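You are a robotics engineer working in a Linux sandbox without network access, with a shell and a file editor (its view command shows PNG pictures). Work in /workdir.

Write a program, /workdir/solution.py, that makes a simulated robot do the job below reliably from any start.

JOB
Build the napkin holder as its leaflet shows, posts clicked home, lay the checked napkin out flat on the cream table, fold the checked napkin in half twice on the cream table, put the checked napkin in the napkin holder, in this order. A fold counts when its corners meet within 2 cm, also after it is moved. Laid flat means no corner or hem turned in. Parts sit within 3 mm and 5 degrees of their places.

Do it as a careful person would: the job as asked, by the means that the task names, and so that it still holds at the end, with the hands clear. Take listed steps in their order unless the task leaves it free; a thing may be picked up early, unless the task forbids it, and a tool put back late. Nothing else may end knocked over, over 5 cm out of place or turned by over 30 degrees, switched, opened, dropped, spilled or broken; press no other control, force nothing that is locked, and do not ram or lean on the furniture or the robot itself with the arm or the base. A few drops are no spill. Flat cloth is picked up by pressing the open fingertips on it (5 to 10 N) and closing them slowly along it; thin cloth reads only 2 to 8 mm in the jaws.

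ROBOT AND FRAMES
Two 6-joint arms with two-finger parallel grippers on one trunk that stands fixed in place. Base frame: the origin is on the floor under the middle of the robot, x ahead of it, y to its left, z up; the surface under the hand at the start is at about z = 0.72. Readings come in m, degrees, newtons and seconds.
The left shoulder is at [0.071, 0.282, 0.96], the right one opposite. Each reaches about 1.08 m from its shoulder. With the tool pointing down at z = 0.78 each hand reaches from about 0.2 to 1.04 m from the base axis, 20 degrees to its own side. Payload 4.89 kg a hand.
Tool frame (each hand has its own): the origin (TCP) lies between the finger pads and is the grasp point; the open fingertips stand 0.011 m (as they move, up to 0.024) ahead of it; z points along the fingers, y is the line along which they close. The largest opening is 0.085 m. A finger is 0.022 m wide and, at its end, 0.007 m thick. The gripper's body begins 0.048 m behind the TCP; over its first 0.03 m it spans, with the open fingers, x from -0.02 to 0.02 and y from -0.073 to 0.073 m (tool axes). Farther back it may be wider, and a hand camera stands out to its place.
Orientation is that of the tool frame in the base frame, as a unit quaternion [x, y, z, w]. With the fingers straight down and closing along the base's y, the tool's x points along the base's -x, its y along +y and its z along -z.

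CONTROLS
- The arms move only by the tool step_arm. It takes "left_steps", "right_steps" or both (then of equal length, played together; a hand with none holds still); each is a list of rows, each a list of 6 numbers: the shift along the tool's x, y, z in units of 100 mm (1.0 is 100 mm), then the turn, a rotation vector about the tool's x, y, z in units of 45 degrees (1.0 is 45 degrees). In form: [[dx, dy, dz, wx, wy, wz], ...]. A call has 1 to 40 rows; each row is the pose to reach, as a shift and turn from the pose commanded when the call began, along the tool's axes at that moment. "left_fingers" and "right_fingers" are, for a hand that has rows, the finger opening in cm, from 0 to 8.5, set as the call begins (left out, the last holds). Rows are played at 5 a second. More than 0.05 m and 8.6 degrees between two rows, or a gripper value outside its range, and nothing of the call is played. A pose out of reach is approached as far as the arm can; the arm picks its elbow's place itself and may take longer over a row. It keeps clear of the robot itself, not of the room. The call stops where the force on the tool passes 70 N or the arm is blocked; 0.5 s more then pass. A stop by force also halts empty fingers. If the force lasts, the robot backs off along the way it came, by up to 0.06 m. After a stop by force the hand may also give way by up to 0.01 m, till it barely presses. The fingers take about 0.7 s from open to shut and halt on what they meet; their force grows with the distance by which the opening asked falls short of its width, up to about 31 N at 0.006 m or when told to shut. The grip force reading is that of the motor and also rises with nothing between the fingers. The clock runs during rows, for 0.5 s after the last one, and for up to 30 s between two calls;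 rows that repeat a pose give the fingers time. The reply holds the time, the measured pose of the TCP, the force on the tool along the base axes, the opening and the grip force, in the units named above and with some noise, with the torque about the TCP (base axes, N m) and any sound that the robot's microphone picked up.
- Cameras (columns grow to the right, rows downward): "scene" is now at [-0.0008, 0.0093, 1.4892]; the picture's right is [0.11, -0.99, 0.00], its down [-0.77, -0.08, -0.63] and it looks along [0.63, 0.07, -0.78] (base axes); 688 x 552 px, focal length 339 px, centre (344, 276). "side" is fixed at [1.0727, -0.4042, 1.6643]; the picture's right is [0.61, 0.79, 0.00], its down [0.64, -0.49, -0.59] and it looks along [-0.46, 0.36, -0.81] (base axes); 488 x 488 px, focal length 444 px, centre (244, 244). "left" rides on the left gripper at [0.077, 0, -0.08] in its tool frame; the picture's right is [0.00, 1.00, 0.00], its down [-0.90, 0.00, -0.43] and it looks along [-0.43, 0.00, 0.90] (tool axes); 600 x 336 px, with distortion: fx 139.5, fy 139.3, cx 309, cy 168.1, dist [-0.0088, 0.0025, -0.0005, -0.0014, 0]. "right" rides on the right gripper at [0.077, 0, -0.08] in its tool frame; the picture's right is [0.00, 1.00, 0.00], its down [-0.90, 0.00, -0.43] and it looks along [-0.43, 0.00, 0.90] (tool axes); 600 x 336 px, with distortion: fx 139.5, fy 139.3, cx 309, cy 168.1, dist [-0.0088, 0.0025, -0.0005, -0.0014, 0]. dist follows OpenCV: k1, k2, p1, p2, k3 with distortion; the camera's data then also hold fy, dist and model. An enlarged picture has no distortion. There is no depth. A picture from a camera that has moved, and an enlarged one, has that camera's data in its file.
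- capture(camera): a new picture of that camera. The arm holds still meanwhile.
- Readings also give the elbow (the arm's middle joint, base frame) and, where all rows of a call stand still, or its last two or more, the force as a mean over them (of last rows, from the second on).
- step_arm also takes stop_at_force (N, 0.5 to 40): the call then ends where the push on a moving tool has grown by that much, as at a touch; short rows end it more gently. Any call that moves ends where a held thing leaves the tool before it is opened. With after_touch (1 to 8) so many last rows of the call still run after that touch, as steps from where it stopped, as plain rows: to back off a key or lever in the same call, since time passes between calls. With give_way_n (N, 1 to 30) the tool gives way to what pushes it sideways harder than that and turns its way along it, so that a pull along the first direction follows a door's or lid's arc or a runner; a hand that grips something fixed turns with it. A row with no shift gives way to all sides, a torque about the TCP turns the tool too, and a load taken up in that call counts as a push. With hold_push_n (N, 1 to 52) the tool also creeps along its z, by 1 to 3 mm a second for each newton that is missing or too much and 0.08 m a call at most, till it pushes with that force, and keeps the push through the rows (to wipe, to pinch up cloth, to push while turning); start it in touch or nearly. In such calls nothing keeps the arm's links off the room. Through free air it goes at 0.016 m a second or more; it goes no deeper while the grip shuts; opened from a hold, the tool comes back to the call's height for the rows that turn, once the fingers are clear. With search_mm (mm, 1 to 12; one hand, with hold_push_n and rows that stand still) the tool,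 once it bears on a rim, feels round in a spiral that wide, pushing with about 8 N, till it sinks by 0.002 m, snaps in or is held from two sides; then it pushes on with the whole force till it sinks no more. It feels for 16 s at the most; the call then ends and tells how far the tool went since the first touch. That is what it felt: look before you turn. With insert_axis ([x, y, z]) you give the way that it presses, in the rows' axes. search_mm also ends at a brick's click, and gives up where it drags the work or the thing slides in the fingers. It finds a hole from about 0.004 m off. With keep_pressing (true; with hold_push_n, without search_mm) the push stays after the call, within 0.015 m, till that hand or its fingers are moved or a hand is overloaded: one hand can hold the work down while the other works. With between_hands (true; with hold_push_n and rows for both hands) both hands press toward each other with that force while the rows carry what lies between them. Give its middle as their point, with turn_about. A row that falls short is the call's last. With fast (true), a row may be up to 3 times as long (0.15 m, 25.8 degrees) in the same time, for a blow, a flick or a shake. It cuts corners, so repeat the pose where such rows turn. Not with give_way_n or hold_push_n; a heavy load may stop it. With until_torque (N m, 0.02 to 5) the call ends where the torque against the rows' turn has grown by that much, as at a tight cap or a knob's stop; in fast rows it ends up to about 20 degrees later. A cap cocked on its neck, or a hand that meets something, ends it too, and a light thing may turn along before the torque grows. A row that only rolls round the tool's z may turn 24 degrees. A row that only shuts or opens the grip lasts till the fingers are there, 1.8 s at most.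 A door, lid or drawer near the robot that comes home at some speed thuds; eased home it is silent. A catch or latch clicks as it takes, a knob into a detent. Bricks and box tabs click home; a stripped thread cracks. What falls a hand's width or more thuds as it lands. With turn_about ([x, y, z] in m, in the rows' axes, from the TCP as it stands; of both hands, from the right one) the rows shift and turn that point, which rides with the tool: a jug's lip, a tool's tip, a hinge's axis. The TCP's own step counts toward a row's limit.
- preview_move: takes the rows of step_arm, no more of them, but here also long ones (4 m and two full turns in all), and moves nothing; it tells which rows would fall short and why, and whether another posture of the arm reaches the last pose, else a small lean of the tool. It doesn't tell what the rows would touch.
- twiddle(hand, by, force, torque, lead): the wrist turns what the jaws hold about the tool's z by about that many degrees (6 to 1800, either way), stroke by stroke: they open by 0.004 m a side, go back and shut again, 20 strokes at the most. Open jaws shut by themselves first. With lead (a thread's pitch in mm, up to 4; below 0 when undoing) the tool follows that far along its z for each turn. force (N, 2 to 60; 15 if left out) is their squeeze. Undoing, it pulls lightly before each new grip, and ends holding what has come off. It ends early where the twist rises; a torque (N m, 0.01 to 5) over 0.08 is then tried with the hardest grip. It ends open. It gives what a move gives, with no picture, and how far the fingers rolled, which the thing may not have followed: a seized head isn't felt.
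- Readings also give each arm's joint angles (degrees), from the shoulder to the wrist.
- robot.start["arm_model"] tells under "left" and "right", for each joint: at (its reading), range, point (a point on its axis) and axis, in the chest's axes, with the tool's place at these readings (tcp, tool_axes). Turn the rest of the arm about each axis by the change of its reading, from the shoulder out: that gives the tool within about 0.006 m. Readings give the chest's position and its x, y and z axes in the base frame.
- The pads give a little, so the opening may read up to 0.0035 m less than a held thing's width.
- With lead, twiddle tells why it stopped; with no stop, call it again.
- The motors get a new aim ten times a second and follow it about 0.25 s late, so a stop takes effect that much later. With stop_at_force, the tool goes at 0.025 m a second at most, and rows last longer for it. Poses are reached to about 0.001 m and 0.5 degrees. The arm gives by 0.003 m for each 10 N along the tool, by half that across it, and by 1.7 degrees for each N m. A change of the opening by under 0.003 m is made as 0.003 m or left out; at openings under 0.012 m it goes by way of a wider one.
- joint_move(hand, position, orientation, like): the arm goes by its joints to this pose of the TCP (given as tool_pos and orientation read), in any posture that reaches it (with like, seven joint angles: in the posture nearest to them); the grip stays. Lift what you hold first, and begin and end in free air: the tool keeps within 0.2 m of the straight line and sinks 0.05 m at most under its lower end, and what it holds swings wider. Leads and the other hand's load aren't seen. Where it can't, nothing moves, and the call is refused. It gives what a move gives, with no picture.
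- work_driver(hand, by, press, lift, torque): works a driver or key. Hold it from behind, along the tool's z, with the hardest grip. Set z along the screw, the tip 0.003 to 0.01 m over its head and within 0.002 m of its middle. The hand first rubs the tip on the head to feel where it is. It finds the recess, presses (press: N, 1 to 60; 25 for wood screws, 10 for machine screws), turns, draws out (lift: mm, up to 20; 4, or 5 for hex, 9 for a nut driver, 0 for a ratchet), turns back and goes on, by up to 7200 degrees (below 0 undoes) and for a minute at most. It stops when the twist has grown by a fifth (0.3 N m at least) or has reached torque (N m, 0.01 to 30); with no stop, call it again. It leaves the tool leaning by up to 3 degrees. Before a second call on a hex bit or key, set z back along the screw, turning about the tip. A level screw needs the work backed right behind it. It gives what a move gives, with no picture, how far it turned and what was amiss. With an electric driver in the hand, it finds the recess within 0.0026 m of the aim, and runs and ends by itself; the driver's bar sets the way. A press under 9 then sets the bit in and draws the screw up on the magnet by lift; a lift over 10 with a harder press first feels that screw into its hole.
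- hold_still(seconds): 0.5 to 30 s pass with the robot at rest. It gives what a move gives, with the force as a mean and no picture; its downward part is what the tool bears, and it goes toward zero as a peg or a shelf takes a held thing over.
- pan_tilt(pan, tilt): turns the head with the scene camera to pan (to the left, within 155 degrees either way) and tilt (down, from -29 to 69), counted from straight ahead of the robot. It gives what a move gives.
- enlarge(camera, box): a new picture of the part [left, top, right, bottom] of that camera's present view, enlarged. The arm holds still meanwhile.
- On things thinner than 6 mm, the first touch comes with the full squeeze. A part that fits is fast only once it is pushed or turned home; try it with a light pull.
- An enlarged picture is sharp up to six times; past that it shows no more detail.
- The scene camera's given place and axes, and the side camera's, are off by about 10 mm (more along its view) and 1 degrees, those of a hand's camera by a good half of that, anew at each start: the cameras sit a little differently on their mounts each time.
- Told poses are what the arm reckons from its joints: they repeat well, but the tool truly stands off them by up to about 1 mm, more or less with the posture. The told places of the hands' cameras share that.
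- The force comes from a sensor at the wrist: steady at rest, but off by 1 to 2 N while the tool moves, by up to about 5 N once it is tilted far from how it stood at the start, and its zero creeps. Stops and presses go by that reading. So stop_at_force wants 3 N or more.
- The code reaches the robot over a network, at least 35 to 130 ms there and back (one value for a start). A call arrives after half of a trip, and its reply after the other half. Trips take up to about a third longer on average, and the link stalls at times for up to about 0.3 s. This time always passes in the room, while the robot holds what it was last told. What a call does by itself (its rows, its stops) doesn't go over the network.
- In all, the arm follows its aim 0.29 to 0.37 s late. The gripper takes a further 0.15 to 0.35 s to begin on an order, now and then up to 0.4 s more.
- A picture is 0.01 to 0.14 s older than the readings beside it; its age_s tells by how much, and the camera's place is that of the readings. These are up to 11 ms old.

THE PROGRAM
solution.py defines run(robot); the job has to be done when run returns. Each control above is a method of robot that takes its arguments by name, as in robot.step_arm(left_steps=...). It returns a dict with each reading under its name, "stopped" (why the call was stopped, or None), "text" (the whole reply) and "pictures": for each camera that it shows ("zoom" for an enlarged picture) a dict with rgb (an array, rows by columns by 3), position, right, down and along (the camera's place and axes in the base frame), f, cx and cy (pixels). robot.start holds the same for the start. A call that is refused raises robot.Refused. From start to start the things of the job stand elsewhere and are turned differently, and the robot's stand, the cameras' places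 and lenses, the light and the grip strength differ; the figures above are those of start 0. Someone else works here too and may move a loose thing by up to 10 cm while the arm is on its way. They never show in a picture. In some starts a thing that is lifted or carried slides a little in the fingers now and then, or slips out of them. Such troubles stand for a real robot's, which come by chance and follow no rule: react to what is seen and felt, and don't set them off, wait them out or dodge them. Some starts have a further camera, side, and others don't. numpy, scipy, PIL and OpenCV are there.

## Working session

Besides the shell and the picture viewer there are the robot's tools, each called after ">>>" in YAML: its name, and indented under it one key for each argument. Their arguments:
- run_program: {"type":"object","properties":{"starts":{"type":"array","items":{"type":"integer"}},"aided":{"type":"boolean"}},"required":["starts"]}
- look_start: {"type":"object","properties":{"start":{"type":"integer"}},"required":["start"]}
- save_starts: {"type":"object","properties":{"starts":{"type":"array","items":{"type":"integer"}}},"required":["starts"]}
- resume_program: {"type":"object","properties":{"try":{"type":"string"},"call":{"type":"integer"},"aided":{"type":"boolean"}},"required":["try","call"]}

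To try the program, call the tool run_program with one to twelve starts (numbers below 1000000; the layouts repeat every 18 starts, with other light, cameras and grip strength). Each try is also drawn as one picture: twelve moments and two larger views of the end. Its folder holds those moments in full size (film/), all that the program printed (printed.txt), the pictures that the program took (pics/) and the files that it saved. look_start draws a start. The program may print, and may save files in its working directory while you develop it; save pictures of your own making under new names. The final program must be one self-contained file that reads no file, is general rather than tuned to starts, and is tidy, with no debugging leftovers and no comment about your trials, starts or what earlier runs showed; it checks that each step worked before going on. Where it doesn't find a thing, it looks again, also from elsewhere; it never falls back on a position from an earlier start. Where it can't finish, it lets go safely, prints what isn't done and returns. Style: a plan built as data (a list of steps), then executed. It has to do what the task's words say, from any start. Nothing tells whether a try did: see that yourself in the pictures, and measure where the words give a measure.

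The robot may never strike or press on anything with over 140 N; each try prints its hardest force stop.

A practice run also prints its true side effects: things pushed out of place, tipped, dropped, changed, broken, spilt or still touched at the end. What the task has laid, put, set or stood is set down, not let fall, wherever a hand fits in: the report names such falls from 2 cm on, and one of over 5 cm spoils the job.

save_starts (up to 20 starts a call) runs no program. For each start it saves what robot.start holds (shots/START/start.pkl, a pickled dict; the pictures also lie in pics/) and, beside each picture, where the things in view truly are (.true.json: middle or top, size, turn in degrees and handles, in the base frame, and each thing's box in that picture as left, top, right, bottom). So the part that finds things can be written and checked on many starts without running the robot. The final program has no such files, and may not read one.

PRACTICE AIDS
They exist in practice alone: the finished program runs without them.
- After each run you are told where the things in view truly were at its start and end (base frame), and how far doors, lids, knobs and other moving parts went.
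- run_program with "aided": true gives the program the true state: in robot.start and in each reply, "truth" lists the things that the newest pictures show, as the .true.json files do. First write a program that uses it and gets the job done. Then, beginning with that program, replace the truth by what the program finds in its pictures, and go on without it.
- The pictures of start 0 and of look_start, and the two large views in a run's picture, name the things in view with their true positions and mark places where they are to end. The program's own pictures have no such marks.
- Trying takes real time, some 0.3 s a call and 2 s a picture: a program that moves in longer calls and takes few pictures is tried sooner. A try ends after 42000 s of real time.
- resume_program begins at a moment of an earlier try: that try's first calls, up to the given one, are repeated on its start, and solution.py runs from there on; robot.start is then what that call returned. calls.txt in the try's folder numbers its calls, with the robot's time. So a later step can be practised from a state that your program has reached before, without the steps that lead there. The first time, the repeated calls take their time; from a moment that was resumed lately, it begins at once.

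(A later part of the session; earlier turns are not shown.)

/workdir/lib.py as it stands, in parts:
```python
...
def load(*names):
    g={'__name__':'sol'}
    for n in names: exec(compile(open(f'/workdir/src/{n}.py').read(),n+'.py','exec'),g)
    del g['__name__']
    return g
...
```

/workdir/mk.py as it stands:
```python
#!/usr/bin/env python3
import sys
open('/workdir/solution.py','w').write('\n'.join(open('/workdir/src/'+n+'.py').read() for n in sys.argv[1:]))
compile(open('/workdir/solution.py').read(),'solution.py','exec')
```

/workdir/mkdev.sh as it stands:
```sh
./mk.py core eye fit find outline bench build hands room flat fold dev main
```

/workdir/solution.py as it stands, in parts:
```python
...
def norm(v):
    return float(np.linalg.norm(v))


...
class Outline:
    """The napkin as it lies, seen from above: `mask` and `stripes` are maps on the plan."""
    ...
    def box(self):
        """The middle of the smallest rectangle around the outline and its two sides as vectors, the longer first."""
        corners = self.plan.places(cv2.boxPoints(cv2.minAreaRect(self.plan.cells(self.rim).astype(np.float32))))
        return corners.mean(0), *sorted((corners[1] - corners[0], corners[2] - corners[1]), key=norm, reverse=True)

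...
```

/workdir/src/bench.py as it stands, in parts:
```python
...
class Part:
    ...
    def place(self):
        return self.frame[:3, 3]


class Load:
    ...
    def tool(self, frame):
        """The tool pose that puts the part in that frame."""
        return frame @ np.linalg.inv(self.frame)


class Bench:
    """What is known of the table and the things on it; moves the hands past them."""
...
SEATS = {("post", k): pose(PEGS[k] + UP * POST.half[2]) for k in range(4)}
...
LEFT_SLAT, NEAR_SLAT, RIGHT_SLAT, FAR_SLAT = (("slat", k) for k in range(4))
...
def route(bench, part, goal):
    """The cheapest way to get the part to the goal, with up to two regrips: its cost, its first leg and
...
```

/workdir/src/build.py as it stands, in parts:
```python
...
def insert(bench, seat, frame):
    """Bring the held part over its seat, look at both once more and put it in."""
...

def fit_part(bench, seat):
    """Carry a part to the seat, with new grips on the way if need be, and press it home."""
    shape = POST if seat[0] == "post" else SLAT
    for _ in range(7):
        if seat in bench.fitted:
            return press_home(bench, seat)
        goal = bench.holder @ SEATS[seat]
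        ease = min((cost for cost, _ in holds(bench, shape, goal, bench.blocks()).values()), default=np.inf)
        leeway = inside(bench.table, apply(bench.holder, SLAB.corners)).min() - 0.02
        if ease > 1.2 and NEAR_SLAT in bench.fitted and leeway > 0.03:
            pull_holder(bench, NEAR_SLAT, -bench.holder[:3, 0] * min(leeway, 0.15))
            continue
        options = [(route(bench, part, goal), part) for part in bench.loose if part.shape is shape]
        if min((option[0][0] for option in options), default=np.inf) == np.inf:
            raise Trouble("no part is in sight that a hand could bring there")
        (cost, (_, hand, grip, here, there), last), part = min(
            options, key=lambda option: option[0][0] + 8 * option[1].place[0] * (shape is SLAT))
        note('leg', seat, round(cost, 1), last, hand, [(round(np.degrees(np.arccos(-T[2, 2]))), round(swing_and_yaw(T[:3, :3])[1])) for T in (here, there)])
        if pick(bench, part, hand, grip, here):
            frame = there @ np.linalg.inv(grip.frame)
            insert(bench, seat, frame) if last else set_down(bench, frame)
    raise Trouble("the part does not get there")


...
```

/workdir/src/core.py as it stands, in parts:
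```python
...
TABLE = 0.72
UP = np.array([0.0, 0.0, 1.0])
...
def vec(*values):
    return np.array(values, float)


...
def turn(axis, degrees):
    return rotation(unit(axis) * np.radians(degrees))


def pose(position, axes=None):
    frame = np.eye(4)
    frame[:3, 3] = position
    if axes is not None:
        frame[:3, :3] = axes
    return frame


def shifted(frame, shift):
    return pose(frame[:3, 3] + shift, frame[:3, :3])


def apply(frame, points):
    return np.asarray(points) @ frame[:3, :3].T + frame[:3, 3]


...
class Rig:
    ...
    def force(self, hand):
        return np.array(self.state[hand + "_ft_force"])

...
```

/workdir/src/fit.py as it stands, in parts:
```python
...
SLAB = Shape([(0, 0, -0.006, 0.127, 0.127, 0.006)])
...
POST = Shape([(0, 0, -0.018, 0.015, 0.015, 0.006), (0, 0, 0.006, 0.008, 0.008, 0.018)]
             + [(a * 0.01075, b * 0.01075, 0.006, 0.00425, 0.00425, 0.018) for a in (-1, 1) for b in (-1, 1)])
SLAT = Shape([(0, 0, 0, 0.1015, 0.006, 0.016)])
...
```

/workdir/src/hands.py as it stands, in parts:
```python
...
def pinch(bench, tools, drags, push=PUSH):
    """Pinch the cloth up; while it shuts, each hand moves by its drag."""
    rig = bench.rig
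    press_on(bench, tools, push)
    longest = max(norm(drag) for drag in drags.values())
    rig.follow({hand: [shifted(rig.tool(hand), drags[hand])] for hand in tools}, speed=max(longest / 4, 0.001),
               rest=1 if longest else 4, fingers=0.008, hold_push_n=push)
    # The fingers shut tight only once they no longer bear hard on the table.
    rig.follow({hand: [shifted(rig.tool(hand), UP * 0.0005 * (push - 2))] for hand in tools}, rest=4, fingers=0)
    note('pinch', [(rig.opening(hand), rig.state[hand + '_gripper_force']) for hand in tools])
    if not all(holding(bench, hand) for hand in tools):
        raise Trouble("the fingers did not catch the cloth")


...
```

View /workdir/tmp/out.png

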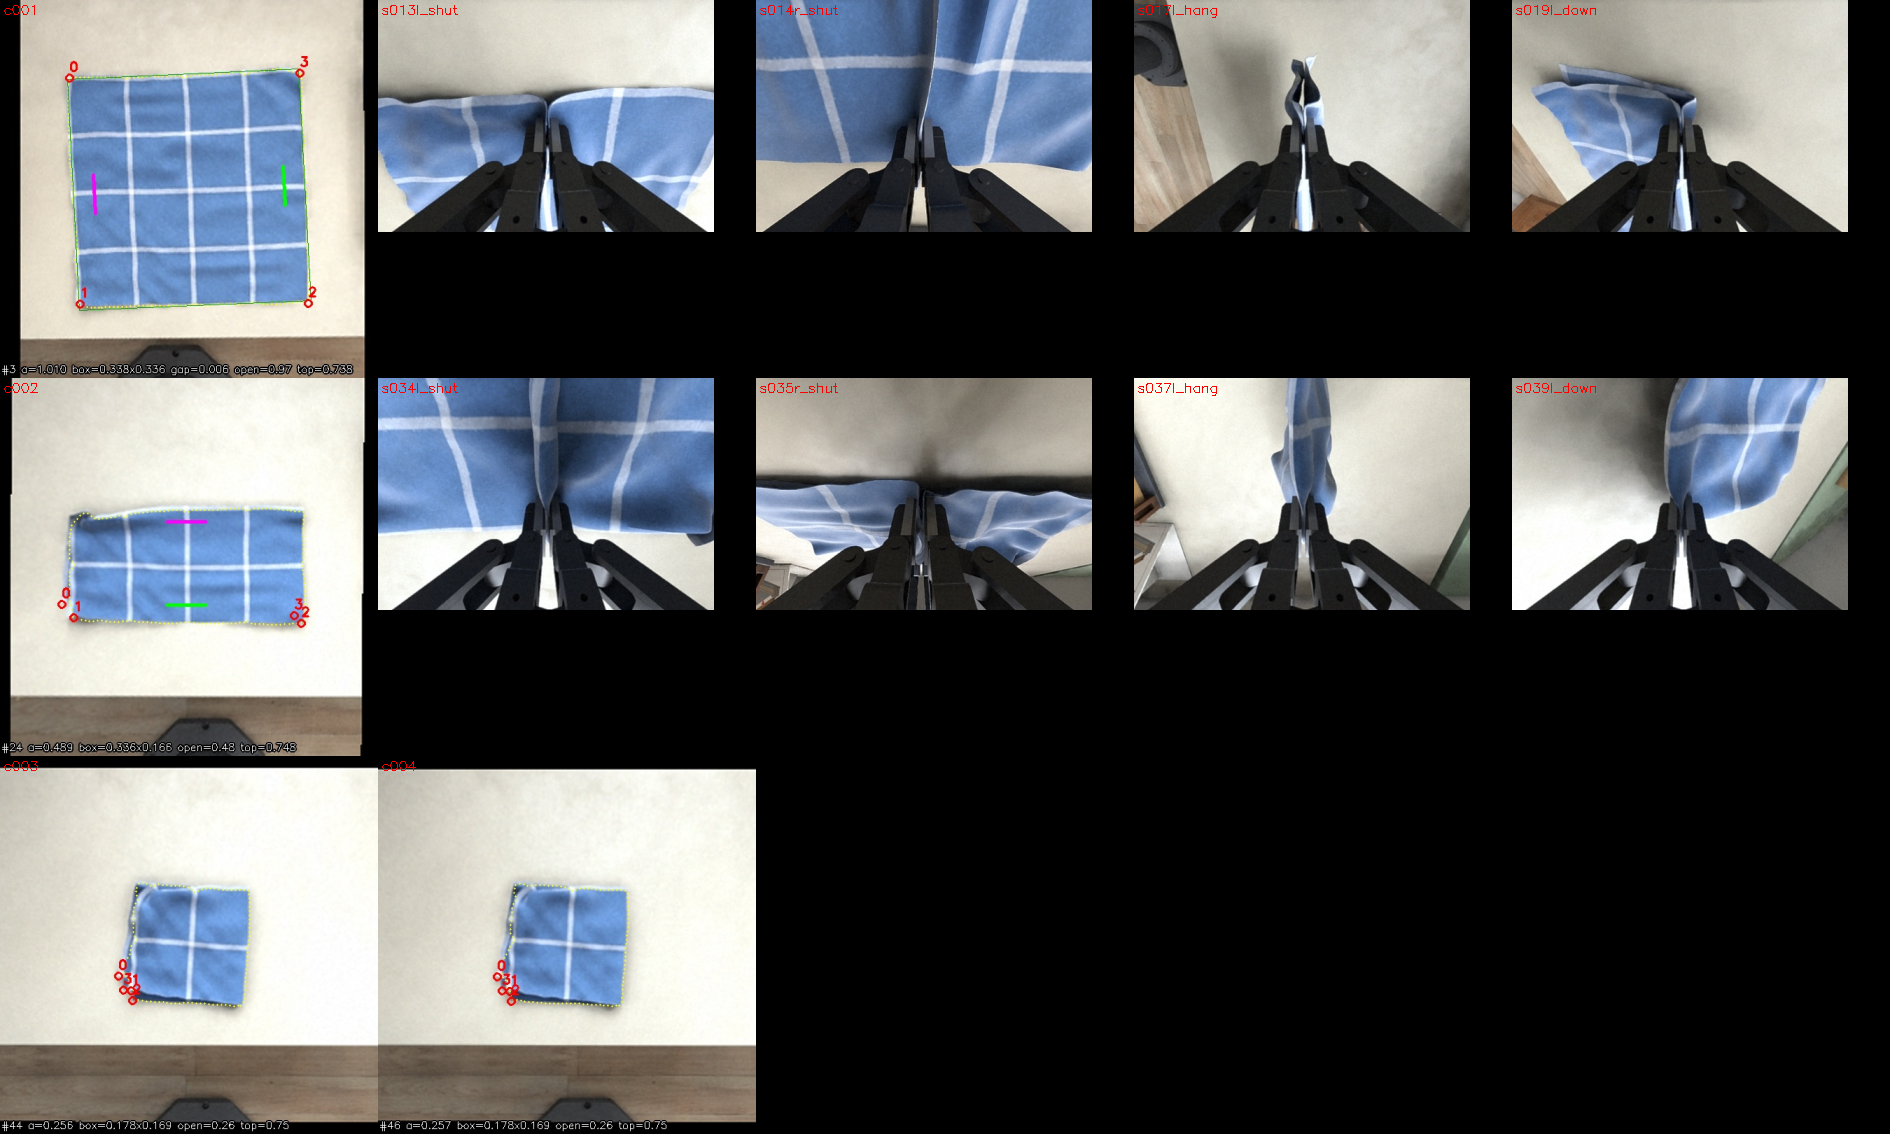

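```bash
cd /workdir && grep -E "^#(10|11|12|15|31|32|33|36) " runs/057_start28/log.txt | cut -c1-420; for r in 054 055; do grep -E "hold_push|fingers': 0.0" runs/${r}_start28/log.txt | cut -c1-330; done
```

```text
#10 t=1130.9 real=31 step_arm {'hold_push_n': 6, 'left_steps': 4, 'right_steps': 4} | l [0.7942, 0.1266, 0.7395] F[-1.2, 0.8, 6.1] o=0.0608 g=1.3 | r [0.8073, -0.1437, 0.7397] F[-1.1, 0.2, 5.9] o=0.0608 g=1.3 
#11 t=1135.2 real=49 step_arm {'hold_push_n': 6, 'left_steps': 5, 'left_fingers': 0.8, 'right_steps': 5, 'right_fingers': 0.8} | l [0.7947, 0.1265, 0.7451] F[1.1, 0.6, 5.3] o=0.0077 g=1.3 | r [0.8077, -0.1436, 0.7453] F[1.8, 1.8, 6.9] o=0.0072 g=0.0 
#12 t=1137.0 real=56 step_arm {'left_steps': 5, 'left_fingers': 0.0, 'right_steps': 5, 'right_fingers': 0.0} | l [0.7947, 0.1265, 0.7451] F[-0.4, 1.0, 2.8] o=0.0024 g=20.0 | r [0.8068, -0.1434, 0.7453] F[0.5, 0.0, 3.6] o=0.0019 g=21.0 
#15 t=1139.5 real=70 step_arm {'left_steps': 8, 'right_steps': 8} | l [0.7935, 0.1267, 0.9226] F[-0.3, 0.7, 0.2] o=0.0024 g=19.7 | r [0.807, -0.1433, 0.9224] F[1.0, 0.8, -0.8] o=0.0019 g=21.9 
#31 t=1177.9 real=159 step_arm {'hold_push_n': 14, 'left_steps': 4, 'right_steps': 4} | l [0.8398, 0.0147, 0.7419] F[-1.5, 0.9, 17.1] o=0.052 g=4.2 | r [0.715, 0.0162, 0.7423] F[-1.6, 0.5, 12.2] o=0.0611 g=2.5 
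#32 t=1182.0 real=184 step_arm {'hold_push_n': 14, 'left_steps': 5, 'left_fingers': 0.8, 'right_steps': 5, 'right_fingers': 0.8} | l [0.8398, 0.015, 0.7453] F[-0.7, 1.6, 13.5] o=0.0083 g=3.1 | r [0.7154, 0.0163, 0.7471] F[3.0, 0.1, 16.3] o=0.0056 g=6.7 
#33 t=1184.5 real=205 step_arm {'left_steps': 5, 'left_fingers': 0.0, 'right_steps': 5, 'right_fingers': 0.0} | l [0.8384, 0.0158, 0.7452] F[1.1, 1.0, 4.4] o=0.0024 g=28.1 | r [0.7151, 0.0161, 0.7473] F[2.0, 1.1, 6.4] o=0.0051 g=5.4 
#36 t=1187.0 real=226 step_arm {'left_steps': 8, 'right_steps': 8} | l [0.8384, 0.0154, 0.9218] F[-0.3, 0.6, -0.5] o=0.0024 g=27.9 | r [0.7136, 0.0156, 0.9223] F[0.5, 0.9, -0.6] o=0.0029 g=27.4 
#10 t=1130.3 real=39 step_arm {'hold_push_n': 6, 'left_steps': 4, 'right_steps': 4} | l [0.9203, -0.0022, 0.7422] F[-1.6, 0.5, 5.4] o=0.0608 g=0.6 | r [0.6487, -0.0155, 0.7423] F[-0.9, 0.7, 4.9] o=0.0608 g=1.3 
#11 t=1133.0 real=55 step_arm {'hold_push_n': 6, 'left_steps': 2, 'left_fingers': 0.8, 'right_steps': 2, 'right_fingers': 0.8} | l [0.9202, -0.0025, 0.7469] F[0.1, 0.9, 7.5] o=0.0072 g=0.1 | r [0.6483, -0.0148, 0.7474] F[2.0, 2.7, 9.3] o=0.0067 g=1.4 
#12 t=1135.2 real=78 step_arm {'left_steps': 3, 'left_fingers': 0.0, 'right_steps': 3, 'right_fingers': 0.0} | l [0.9199, -0.0026, 0.7468] F[-0.3, 0.6, 8.9] o=0.0019 g=21.4 | r [0.6477, -0.0158, 0.7468] F[0.7, 1.8, 7.2] o=0.0024 g=24.8 
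#28 t=1175.6 real=236 step_arm {'hold_push_n': 6, 'left_steps': 5, 'right_steps': 5} | l [0.7912, 0.1504, 0.7406] F[-0.7, 1.4, 6.5] o=0.0605 g=1.0 | r [0.7925, 0.0315, 0.742] F[0.0, -0.4, 6.7] o=0.0592 g=2.5 
#31 t=1179.5 real=276 step_arm {'hold_push_n': 6, 'left_steps': 5, 'left_fingers': 0.8, 'right_steps': 5, 'right_fingers': 0.8} | l [0.7913, 0.1499, 0.7459] F[-0.5, 1.2, 5.9] o=0.0061 g=1.5 | r [0.7913, 0.0307, 0.7473] F[-0.1, 0.3, 5.9] o=0.0115 g=15.8 
#32 t=1181.2 real=297 step_arm {'left_steps': 3, 'left_fingers': 0.0, 'right_steps': 3, 'right_fingers': 0.0} | l [0.791, 0.1499, 0.7458] F[-0.7, 0.8, 6.0] o=0.0032 g=28.1 | r [0.7915, 0.0307, 0.7477] F[-0.5, -0.2, 6.4] o=0.0099 g=28.0 
#55 t=1224.8 real=506 step_arm {'left_steps': 5, 'left_fingers': 0.0, 'right_steps': 5, 'right_fingers': 0.0} | l [0.6861, 0.1297, 0.7577] F[0.1, 0.6, -0.2] o=0.0013 g=27.6 | r [0.6854, 0.0038, 0.7583] F[0.3, 1.1, 0.2] o=0.0019 g=27.7 
#10 t=1129.5 real=39 step_arm {'hold_push_n': 6, 'left_steps': 4, 'right_steps': 4} | l [0.9202, -0.002, 0.7422] F[-1.2, 0.4, 4.4] o=0.0608 g=0.7 | r [0.6496, -0.0156, 0.7419] F[-0.5, 0.8, 5.6] o=0.0608 g=1.3 
#11 t=1132.5 real=55 step_arm {'hold_push_n': 6, 'left_steps': 2, 'left_fingers': 0.8, 'right_steps': 2, 'right_fingers': 0.8} | l [0.9191, -0.0016, 0.7469] F[-0.4, 1.5, 7.0] o=0.0072 g=0.1 | r [0.6485, -0.0164, 0.7467] F[2.0, -0.2, 7.3] o=0.008 g=1.0 
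#12 t=1134.4 real=70 step_arm {'left_steps': 3, 'left_fingers': 0.0, 'right_steps': 3, 'right_fingers': 0.0} | l [0.9193, -0.0021, 0.7469] F[-0.6, 0.1, 6.7] o=0.0019 g=20.8 | r [0.6482, -0.0161, 0.7466] F[1.3, 0.5, 7.4] o=0.0032 g=21.0 
#28 t=1176.1 real=236 step_arm {'hold_push_n': 14, 'left_steps': 5, 'right_steps': 5} | l [0.7941, 0.1499, 0.74] F[-2.2, 1.2, 14.0] o=0.0605 g=3.8 | r [0.7925, 0.0325, 0.7406] F[0.6, -1.4, 13.9] o=0.0611 g=4.1 
#31 t=1180.2 real=284 step_arm {'hold_push_n': 14, 'left_steps': 5, 'left_fingers': 0.8, 'right_steps': 5, 'right_fingers': 0.8} | l [0.7946, 0.1494, 0.7454] F[-0.1, 0.8, 14.7] o=0.0077 g=0.1 | r [0.7936, 0.0333, 0.746] F[2.0, 0.7, 14.2] o=0.008 g=5.5 
#32 t=1186.3 real=360 step_arm {'left_steps': 3, 'left_fingers': 0.0, 'right_steps': 3, 'right_fingers': 0.0} | l [0.7947, 0.1494, 0.7454] F[0.3, 0.4, 14.8] o=0.0032 g=21.2 | r [0.7936, 0.0333, 0.746] F[1.9, 0.8, 14.2] o=0.008 g=5.3 
#55 t=1226.3 real=554 step_arm {'left_steps': 5, 'left_fingers': 0.0, 'right_steps': 5, 'right_fingers': 0.0} | l [0.6883, 0.1266, 0.7582] F[-0.7, 1.0, 0.3] o=0.0008 g=28.3 | r [0.6859, 0.0012, 0.7577] F[0.2, 1.0, -0.4] o=0.0016 g=28.2 
```

```bash
cd /workdir && python3 - <<'EOF'
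import json,glob,numpy as np
for n in range(18):
    T={}
    for f in sorted(glob.glob(f'shots/{n}/pics/*.true.json')):
        d=json.load(open(f)); d=d if isinstance(d,list) else d.get('things',d)
        for t in d:
            p=t.get('middle') or t.get('top'); T[(t['name'],tuple(np.round(p[:2],3)))]=t
    base=[k[1] for k in T if k[0]=='napkin holder'][0]
    print(n,base,[ (tuple(np.round(np.array(k[1])-base,2).tolist()),round(t.get('turn',t.get('turned',0)) or 0)) for k,t in T.items() if k[0]=='oak slat'])
EOF
grep -E ">> (leg|STEP|TROUBLE|stock)" runs/032_start18/log.txt | tail -22 | cut -c1-200
```

```text
   >> STEP click the near right post home 200
   >> leg ('post', 2) 1.6 True right [(45, 8), (45, -1)]
   >> STEP slide the left slat in 238
   >> leg ('slat', 0) 1.2 True right [(0, -89), (0, 179)]
   >> STEP slide the right slat in 300
   >> leg ('slat', 2) 1.2 True right [(0, 4), (0, -1)]
   >> STEP slide the near slat in 348
   >> leg ('slat', 1) 1.2 True right [(0, 0), (0, -91)]
   >> STEP slide the far slat in 398
   >> TROUBLE no part is in sight that a hand could bring there
   >> stock 0 [[0.524, 0.046, 0.736]]
   >> STEP slide the far slat in 403
   >> TROUBLE no part is in sight that a hand could bring there
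   >> stock 0 [[0.524, 0.046, 0.736]]
   >> STEP slide the far slat in 408
   >> TROUBLE no part is in sight that a hand could bring there
   >> stock 0 [[0.524, 0.046, 0.736]]
   >> STEP slide the far slat in 413
   >> TROUBLE no part is in sight that a hand could bring there
   >> stock 0 [[0.524, 0.046, 0.736]]
   >> STEP slide the far slat in 418
   >> TROUBLE no part is in sight that a hand could bring thereTraceback (most recent call last):
  File "<stdin>", line 7, in <module>
TypeError: 'NoneType' object is not subscriptable
```

```bash
cd /workdir && python3 - <<'EOF'
import json,glob,numpy as np
f=sorted(glob.glob('shots/0/pics/*.true.json'))[0]; d=json.load(open(f)); print(str(d)[:900])
EOF
grep -h ">> stock" runs/0{1,2,3}*_start*/log.txt | head -0; for r in runs/032_*; do grep -m1 ">> stock" $r/log.txt | cut -c1-260; done
```

```text
{'time_s': 0.0, 'things': [{'name': 'oak slat', 'centre': [0.523, 0.045, 0.736], 'size': [0.203, 0.012, 0.032], 'yaw': -90.0, 'tilt': 0, 'foot_top_z': [0.72, 0.752], 'box': [97, 65, 218, 75]}, {'name': 'oak slat', 'centre': [0.489, 0.169, 0.736], 'size': [0.203, 0.012, 0.032], 'yaw': 90.0, 'tilt': 0, 'foot_top_z': [0.72, 0.752], 'box': [156, 41, 276, 56]}, {'name': 'oak slat', 'centre': [0.637, -0.116, 0.736], 'size': [0.203, 0.012, 0.032], 'yaw': 5.0, 'tilt': 0, 'foot_top_z': [0.72, 0.752], 'box': [63, 76, 148, 172]}, {'name': 'oak slat', 'centre': [0.701, -0.163, 0.736], 'size': [0.203, 0.012, 0.032], 'yaw': 0.0, 'tilt': 0, 'foot_top_z': [0.72, 0.752], 'box': [68, 112, 141, 193]}, {'name': 'grooved post', 'centre': [0.59, -0.237, 0.735], 'size': [0.03, 0.03, 0.048], 'yaw': -113.0, 'tilt': 90, 'foot_top_z': [0.72, 0.75], 'box': [9, 92, 71, 121]}, {'name': 'grooved post', 'centre': [0.46
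   >> stock 0 [[0.7, -0.163, 0.736], [0.53, 0.046, 0.726], [0.489, 0.17, 0.736], [0.638, -0.116, 0.736], [0.59, -0.237, 0.735], [0.461, -0.014, 0.735], [0.523, -0.324, 0.735], [0.804, -0.245, 0.735]]
   >> stock 0 [[0.615, -0.564, 0.736], [0.607, -0.525, 0.736], [0.388, -0.315, 0.736], [0.427, -0.317, 0.736], [0.61, -0.634, 0.735], [0.501, -0.646, 0.735], [0.419, -0.613, 0.735], [0.615, -0.703, 0.735]]
   >> stock 0 [[0.463, -0.315, 0.736], [0.43, -0.273, 0.736], [0.281, -0.112, 0.736], [0.235, -0.118, 0.736], [0.252, -0.271, 0.735], [0.349, -0.466, 0.735], [0.454, -0.394, 0.735], [0.281, -0.339, 0.735]]
   >> stock 0 [[0.281, 0.165, 0.736], [0.329, 0.159, 0.736], [0.514, -0.129, 0.736], [0.517, -0.015, 0.736], [0.324, -0.084, 0.735], [0.358, -0.193, 0.735], [0.409, -0.274, 0.735], [0.326, -0.009, 0.735]]
   >> stock 0 [[0.626, -0.263, 0.736], [0.831, -0.649, 0.736], [0.821, -0.469, 0.736], [0.68, -0.294, 0.736], [0.641, -0.458, 0.735], [0.815, -0.541, 0.735], [0.658, -0.713, 0.735], [0.695, -0.562, 0.735]]
   >> stock 0 [[0.398, -0.438, 0.736], [0.441, -0.431, 0.736], [0.652, -0.802, 0.736], [0.567, -0.67, 0.736], [0.495, -0.866, 0.735], [0.382, -0.744, 0.735], [0.489, -0.771, 0.735], [0.414, -0.668, 0.735]]
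```

```bash
cd /workdir && python3 - <<'EOF'
p='/workdir/src/build.py'; s=open(p).read()
s=s.replace("""        (cost, (_, hand, grip, here, there), last), part = min(
            options, key=lambda option: option[0][0] + 8 * option[1].place[0] * (shape is SLAT))
""","""        (cost, (_, hand, grip, here, there), last), part = min(options, key=lambda option: option[0][0] - urgency(bench, option[1]))
""")
s=s.replace('''def fit_part(bench, seat):''','''def urgency(bench, part):
    """How soon a slat should be used: close to the plate it gets walled in, in front of it it is in the way."""
    points = apply(np.linalg.inv(bench.holder) @ part.frame, np.linspace(-part.shape.half, part.shape.half, 9) * (1, 0, 0))
    gap = np.abs(points[:, :2]).max(1).min() - SLAB.half[0]
    return (80 * max(0, 0.055 - gap) + 3 * (np.abs(points[:, 1]).min() < 0.15 and points[:, 0].min() < -0.1)) * (part.shape is SLAT)


def fit_part(bench, seat):''')
open(p,'w').write(s)
p='/workdir/src/hands.py'; s=open(p).read()
s=s.replace("shifted(rig.tool(hand), UP * 0.0005 * (push - 2))","shifted(rig.tool(hand), UP * 0.00065 * (rig.force(hand)[2] - 1.5))")
open(p,'w').write(s)
EOF
cat > tmp/tslat.py <<'EOF'
import sys; sys.path.insert(0,'/workdir')
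from lib import *
import json,types,numpy as np
g=load('core','eye','fit','find','outline','bench','build'); globals().update(g)
BASES={0:(.67,.046),1:(.79,.045),2:(.84,.045),3:(.69,.045),4:(.59,-.355),5:(.74,-.005),6:(.64,-.105),7:(.44,-.105),8:(.69,-.055),9:(.49,.145),10:(.84,-.305),11:(.84,-.205),12:(.79,.045),13:(.89,.045),14:(.59,-.455),15:(.84,-.055),16:(.54,-.005),17:(.74,-.005)}
for n in range(18):
    T={}
    for f in sorted(glob.glob(f'shots/{n}/pics/*.true.json')):
        for t in json.load(open(f))['things']:
            if t['name']=='oak slat': T[tuple(t['centre'])]=t['yaw']
    b=Bench(types.SimpleNamespace(start=pickle.load(open(f'shots/{n}/start.pkl','rb')))); B=vec(*BASES[n],TABLE)
    b.holder=pose(B+UP*.012); b.table=np.array([B+vec(x,y,0) for x,y in((-.245,-1.2),(.32,-1.2),(.32,.66),(-.245,.66))]); b.back=B[0]+.147
    b.fitted={('post',k):POST for k in range(4)}; b.loose=[Part(SLAT,pose(vec(*c),turn(UP,y))) for c,y in T.items()]
    out=[]
    for seat in (LEFT_SLAT,RIGHT_SLAT,NEAR_SLAT,FAR_SLAT):
        if not b.loose: break
        if seat==FAR_SLAT and B[0]>.78: b.holder=shifted(b.holder,-vec(.09,0,0))
        o=[(route(b,p,b.holder@SEATS[seat])[0],p) for p in b.loose]
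        c,p=min(o,key=lambda x:x[0]-urgency(b,x[1])); out.append(f"{(p.place-B)[:2].round(2)} u{urgency(b,p):.1f} c{c:.1f}")
        b.loose.remove(p); b.fitted[seat]=SLAT
    print(n,len(T),' | '.join(out),flush=True)
EOF
timeout 550 python3 tmp/tslat.py
```

```text
0 4 [-0.15 -0.  ] u5.8 c2.1 | [-0.18  0.12] u3.1 c1.3 | [-0.03 -0.16] u2.3 c2.0 | [ 0.03 -0.21] u0.0 c1.2
1 4 [-0.17  0.08] u4.5 c1.6 | [-0.22  0.03] u3.0 c1.2 | [ 0.06 -0.16] u2.4 c2.7 | [ 0.02 -0.23] u0.0 c1.4
2 4 [-0.17  0.01] u5.2 c1.8 | [-0.22 -0.05] u3.0 c1.2 | [ 0.02 -0.16] u1.4 c1.8 | [ 0.12 -0.29] u0.0 c1.6
3 4 [-0.17 -0.01] u4.2 c1.8 | [-0.22 -0.08] u3.0 c1.2 | [ 0.03 -0.34] u0.0 c1.2 | [ 0.   -0.22] u0.0 c1.2
4 4 [-0.16  0.04] u4.9 c1.6 | [-0.2   0.04] u3.0 c1.4 | [ 0.02 -0.17] u1.6 c1.6 | [ 0.02 -0.21] u0.0 c1.2
5 4 [-0.18  0.05] u5.0 c1.2 | [-0.23  0.1 ] u3.0 c1.2 | [ 0.02 -0.16] u1.7 c1.9 | [ 0.   -0.33] u0.0 c1.4
6 4 [-0.18 -0.  ] u4.1 c1.2 | [-0.22 -0.08] u3.0 c1.2 | [ 0.02 -0.16] u2.0 c1.8 | [ 0.02 -0.21] u0.0 c1.2
7 4 [-0.16 -0.01] u5.3 c1.2 | [-0.01 -0.17] u1.2 c1.4 | [-0.21 -0.01] u3.0 c3.8 | [ 0.02 -0.21] u0.0 c1.2
8 4 [-0.15 -0.01] u5.2 c1.4 | [-0.2  -0.01] u3.0 c1.2 | [-0.02 -0.17] u1.5 c1.6 | [ 0.04 -0.21] u0.0 c1.2
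9 4 [-0.16  0.02] u4.8 c1.2 | [-0.21  0.02] u3.0 c1.2 | [ 0.03 -0.16] u2.2 c2.1 | [ 0.02 -0.27] u0.0 c1.2
10 4 [-0.16  0.01] u5.0 c1.2 | [-0.21  0.04] u3.0 c1.2 | [-0.02 -0.16] u2.4 c1.9 | [-0.01 -0.34] u0.0 c1.2
11 4 [-0.18  0.03] u3.1 c1.2 | [-0.22 -0.11] u3.0 c1.2 | [ 0.   -0.18] u1.5 c1.2 | [-0.   -0.35] u0.0 c1.2
12 4 [-0.18  0.05] u3.5 c2.0 | [-0.21  0.  ] u3.0 c1.2 | [ 0.06 -0.17] u1.4 c1.6 | [ 0.07 -0.3 ] u0.0 c1.4
13 4 [-0.15  0.03] u5.3 c2.2 | [-0.2   0.04] u3.0 c1.4 | [ 0.03 -0.18] u1.8 c1.4 | [ 0.04 -0.26] u0.0 c2.6
14 4 [-0.15  0.02] u5.7 c1.9 | [-0.19  0.02] u3.0 c1.5 | [-0.02 -0.22] u0.0 c1.2 | [ 0.06 -0.35] u0.0 c1.2
15 4 [-0.17  0.01] u4.0 c1.7 | [-0.21  0.04] u3.0 c1.2 | [ 0.04 -0.33] u0.0 c1.2 | [ 0.03 -0.21] u0.0 c1.4
16 4 [-0.17  0.01] u4.6 c1.2 | [-0.21  0.  ] u3.0 c1.2 | [ 0.01 -0.18] u0.5 c2.0 | [ 0.05 -0.21] u0.0 c1.2
17 4 [-0.17  0.04] u4.5 c1.2 | [-0.22  0.04] u3.0 c1.2 | [ 0.01 -0.17] u1.7 c1.5 | [-0.   -0.32] u0.0 c1.4
```

```bash
cd /workdir && sed -i 's/UP \* 0.00065 \* (rig.force(hand)\[2\] - 1.5)/UP * 0.00065 * max(rig.force(hand)[2] - 1.5, push - 2)/' src/hands.py && cat >> src/dev.py <<'EOF'
def _lenient(self, length, width):
    _, long, short = self.box()
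    return -0.04 < norm(long) - length < 0.05 and -0.04 < norm(short) - width < 0.05
Outline.measures = _lenient
CAP = 4500
EOF
./mkdev.sh && python3 -c "import ast;ast.parse(open('solution.py').read())" && N=2 timeout 200 python3 mock.py 0 | cut -c1-300; python3 -m pyflakes solution.py 2>&1 | head
```

```text
0 (0.67, 0.046) ok spot [0.62 0.05] holder [ 0.64 -0.38] t 268 cpu 15 0 [] 
      stow [('r', [0.693, 0.046], 90, 3)]
      plan 0.13 spin 0 way 0
python3.13: No module named pyflakes
```

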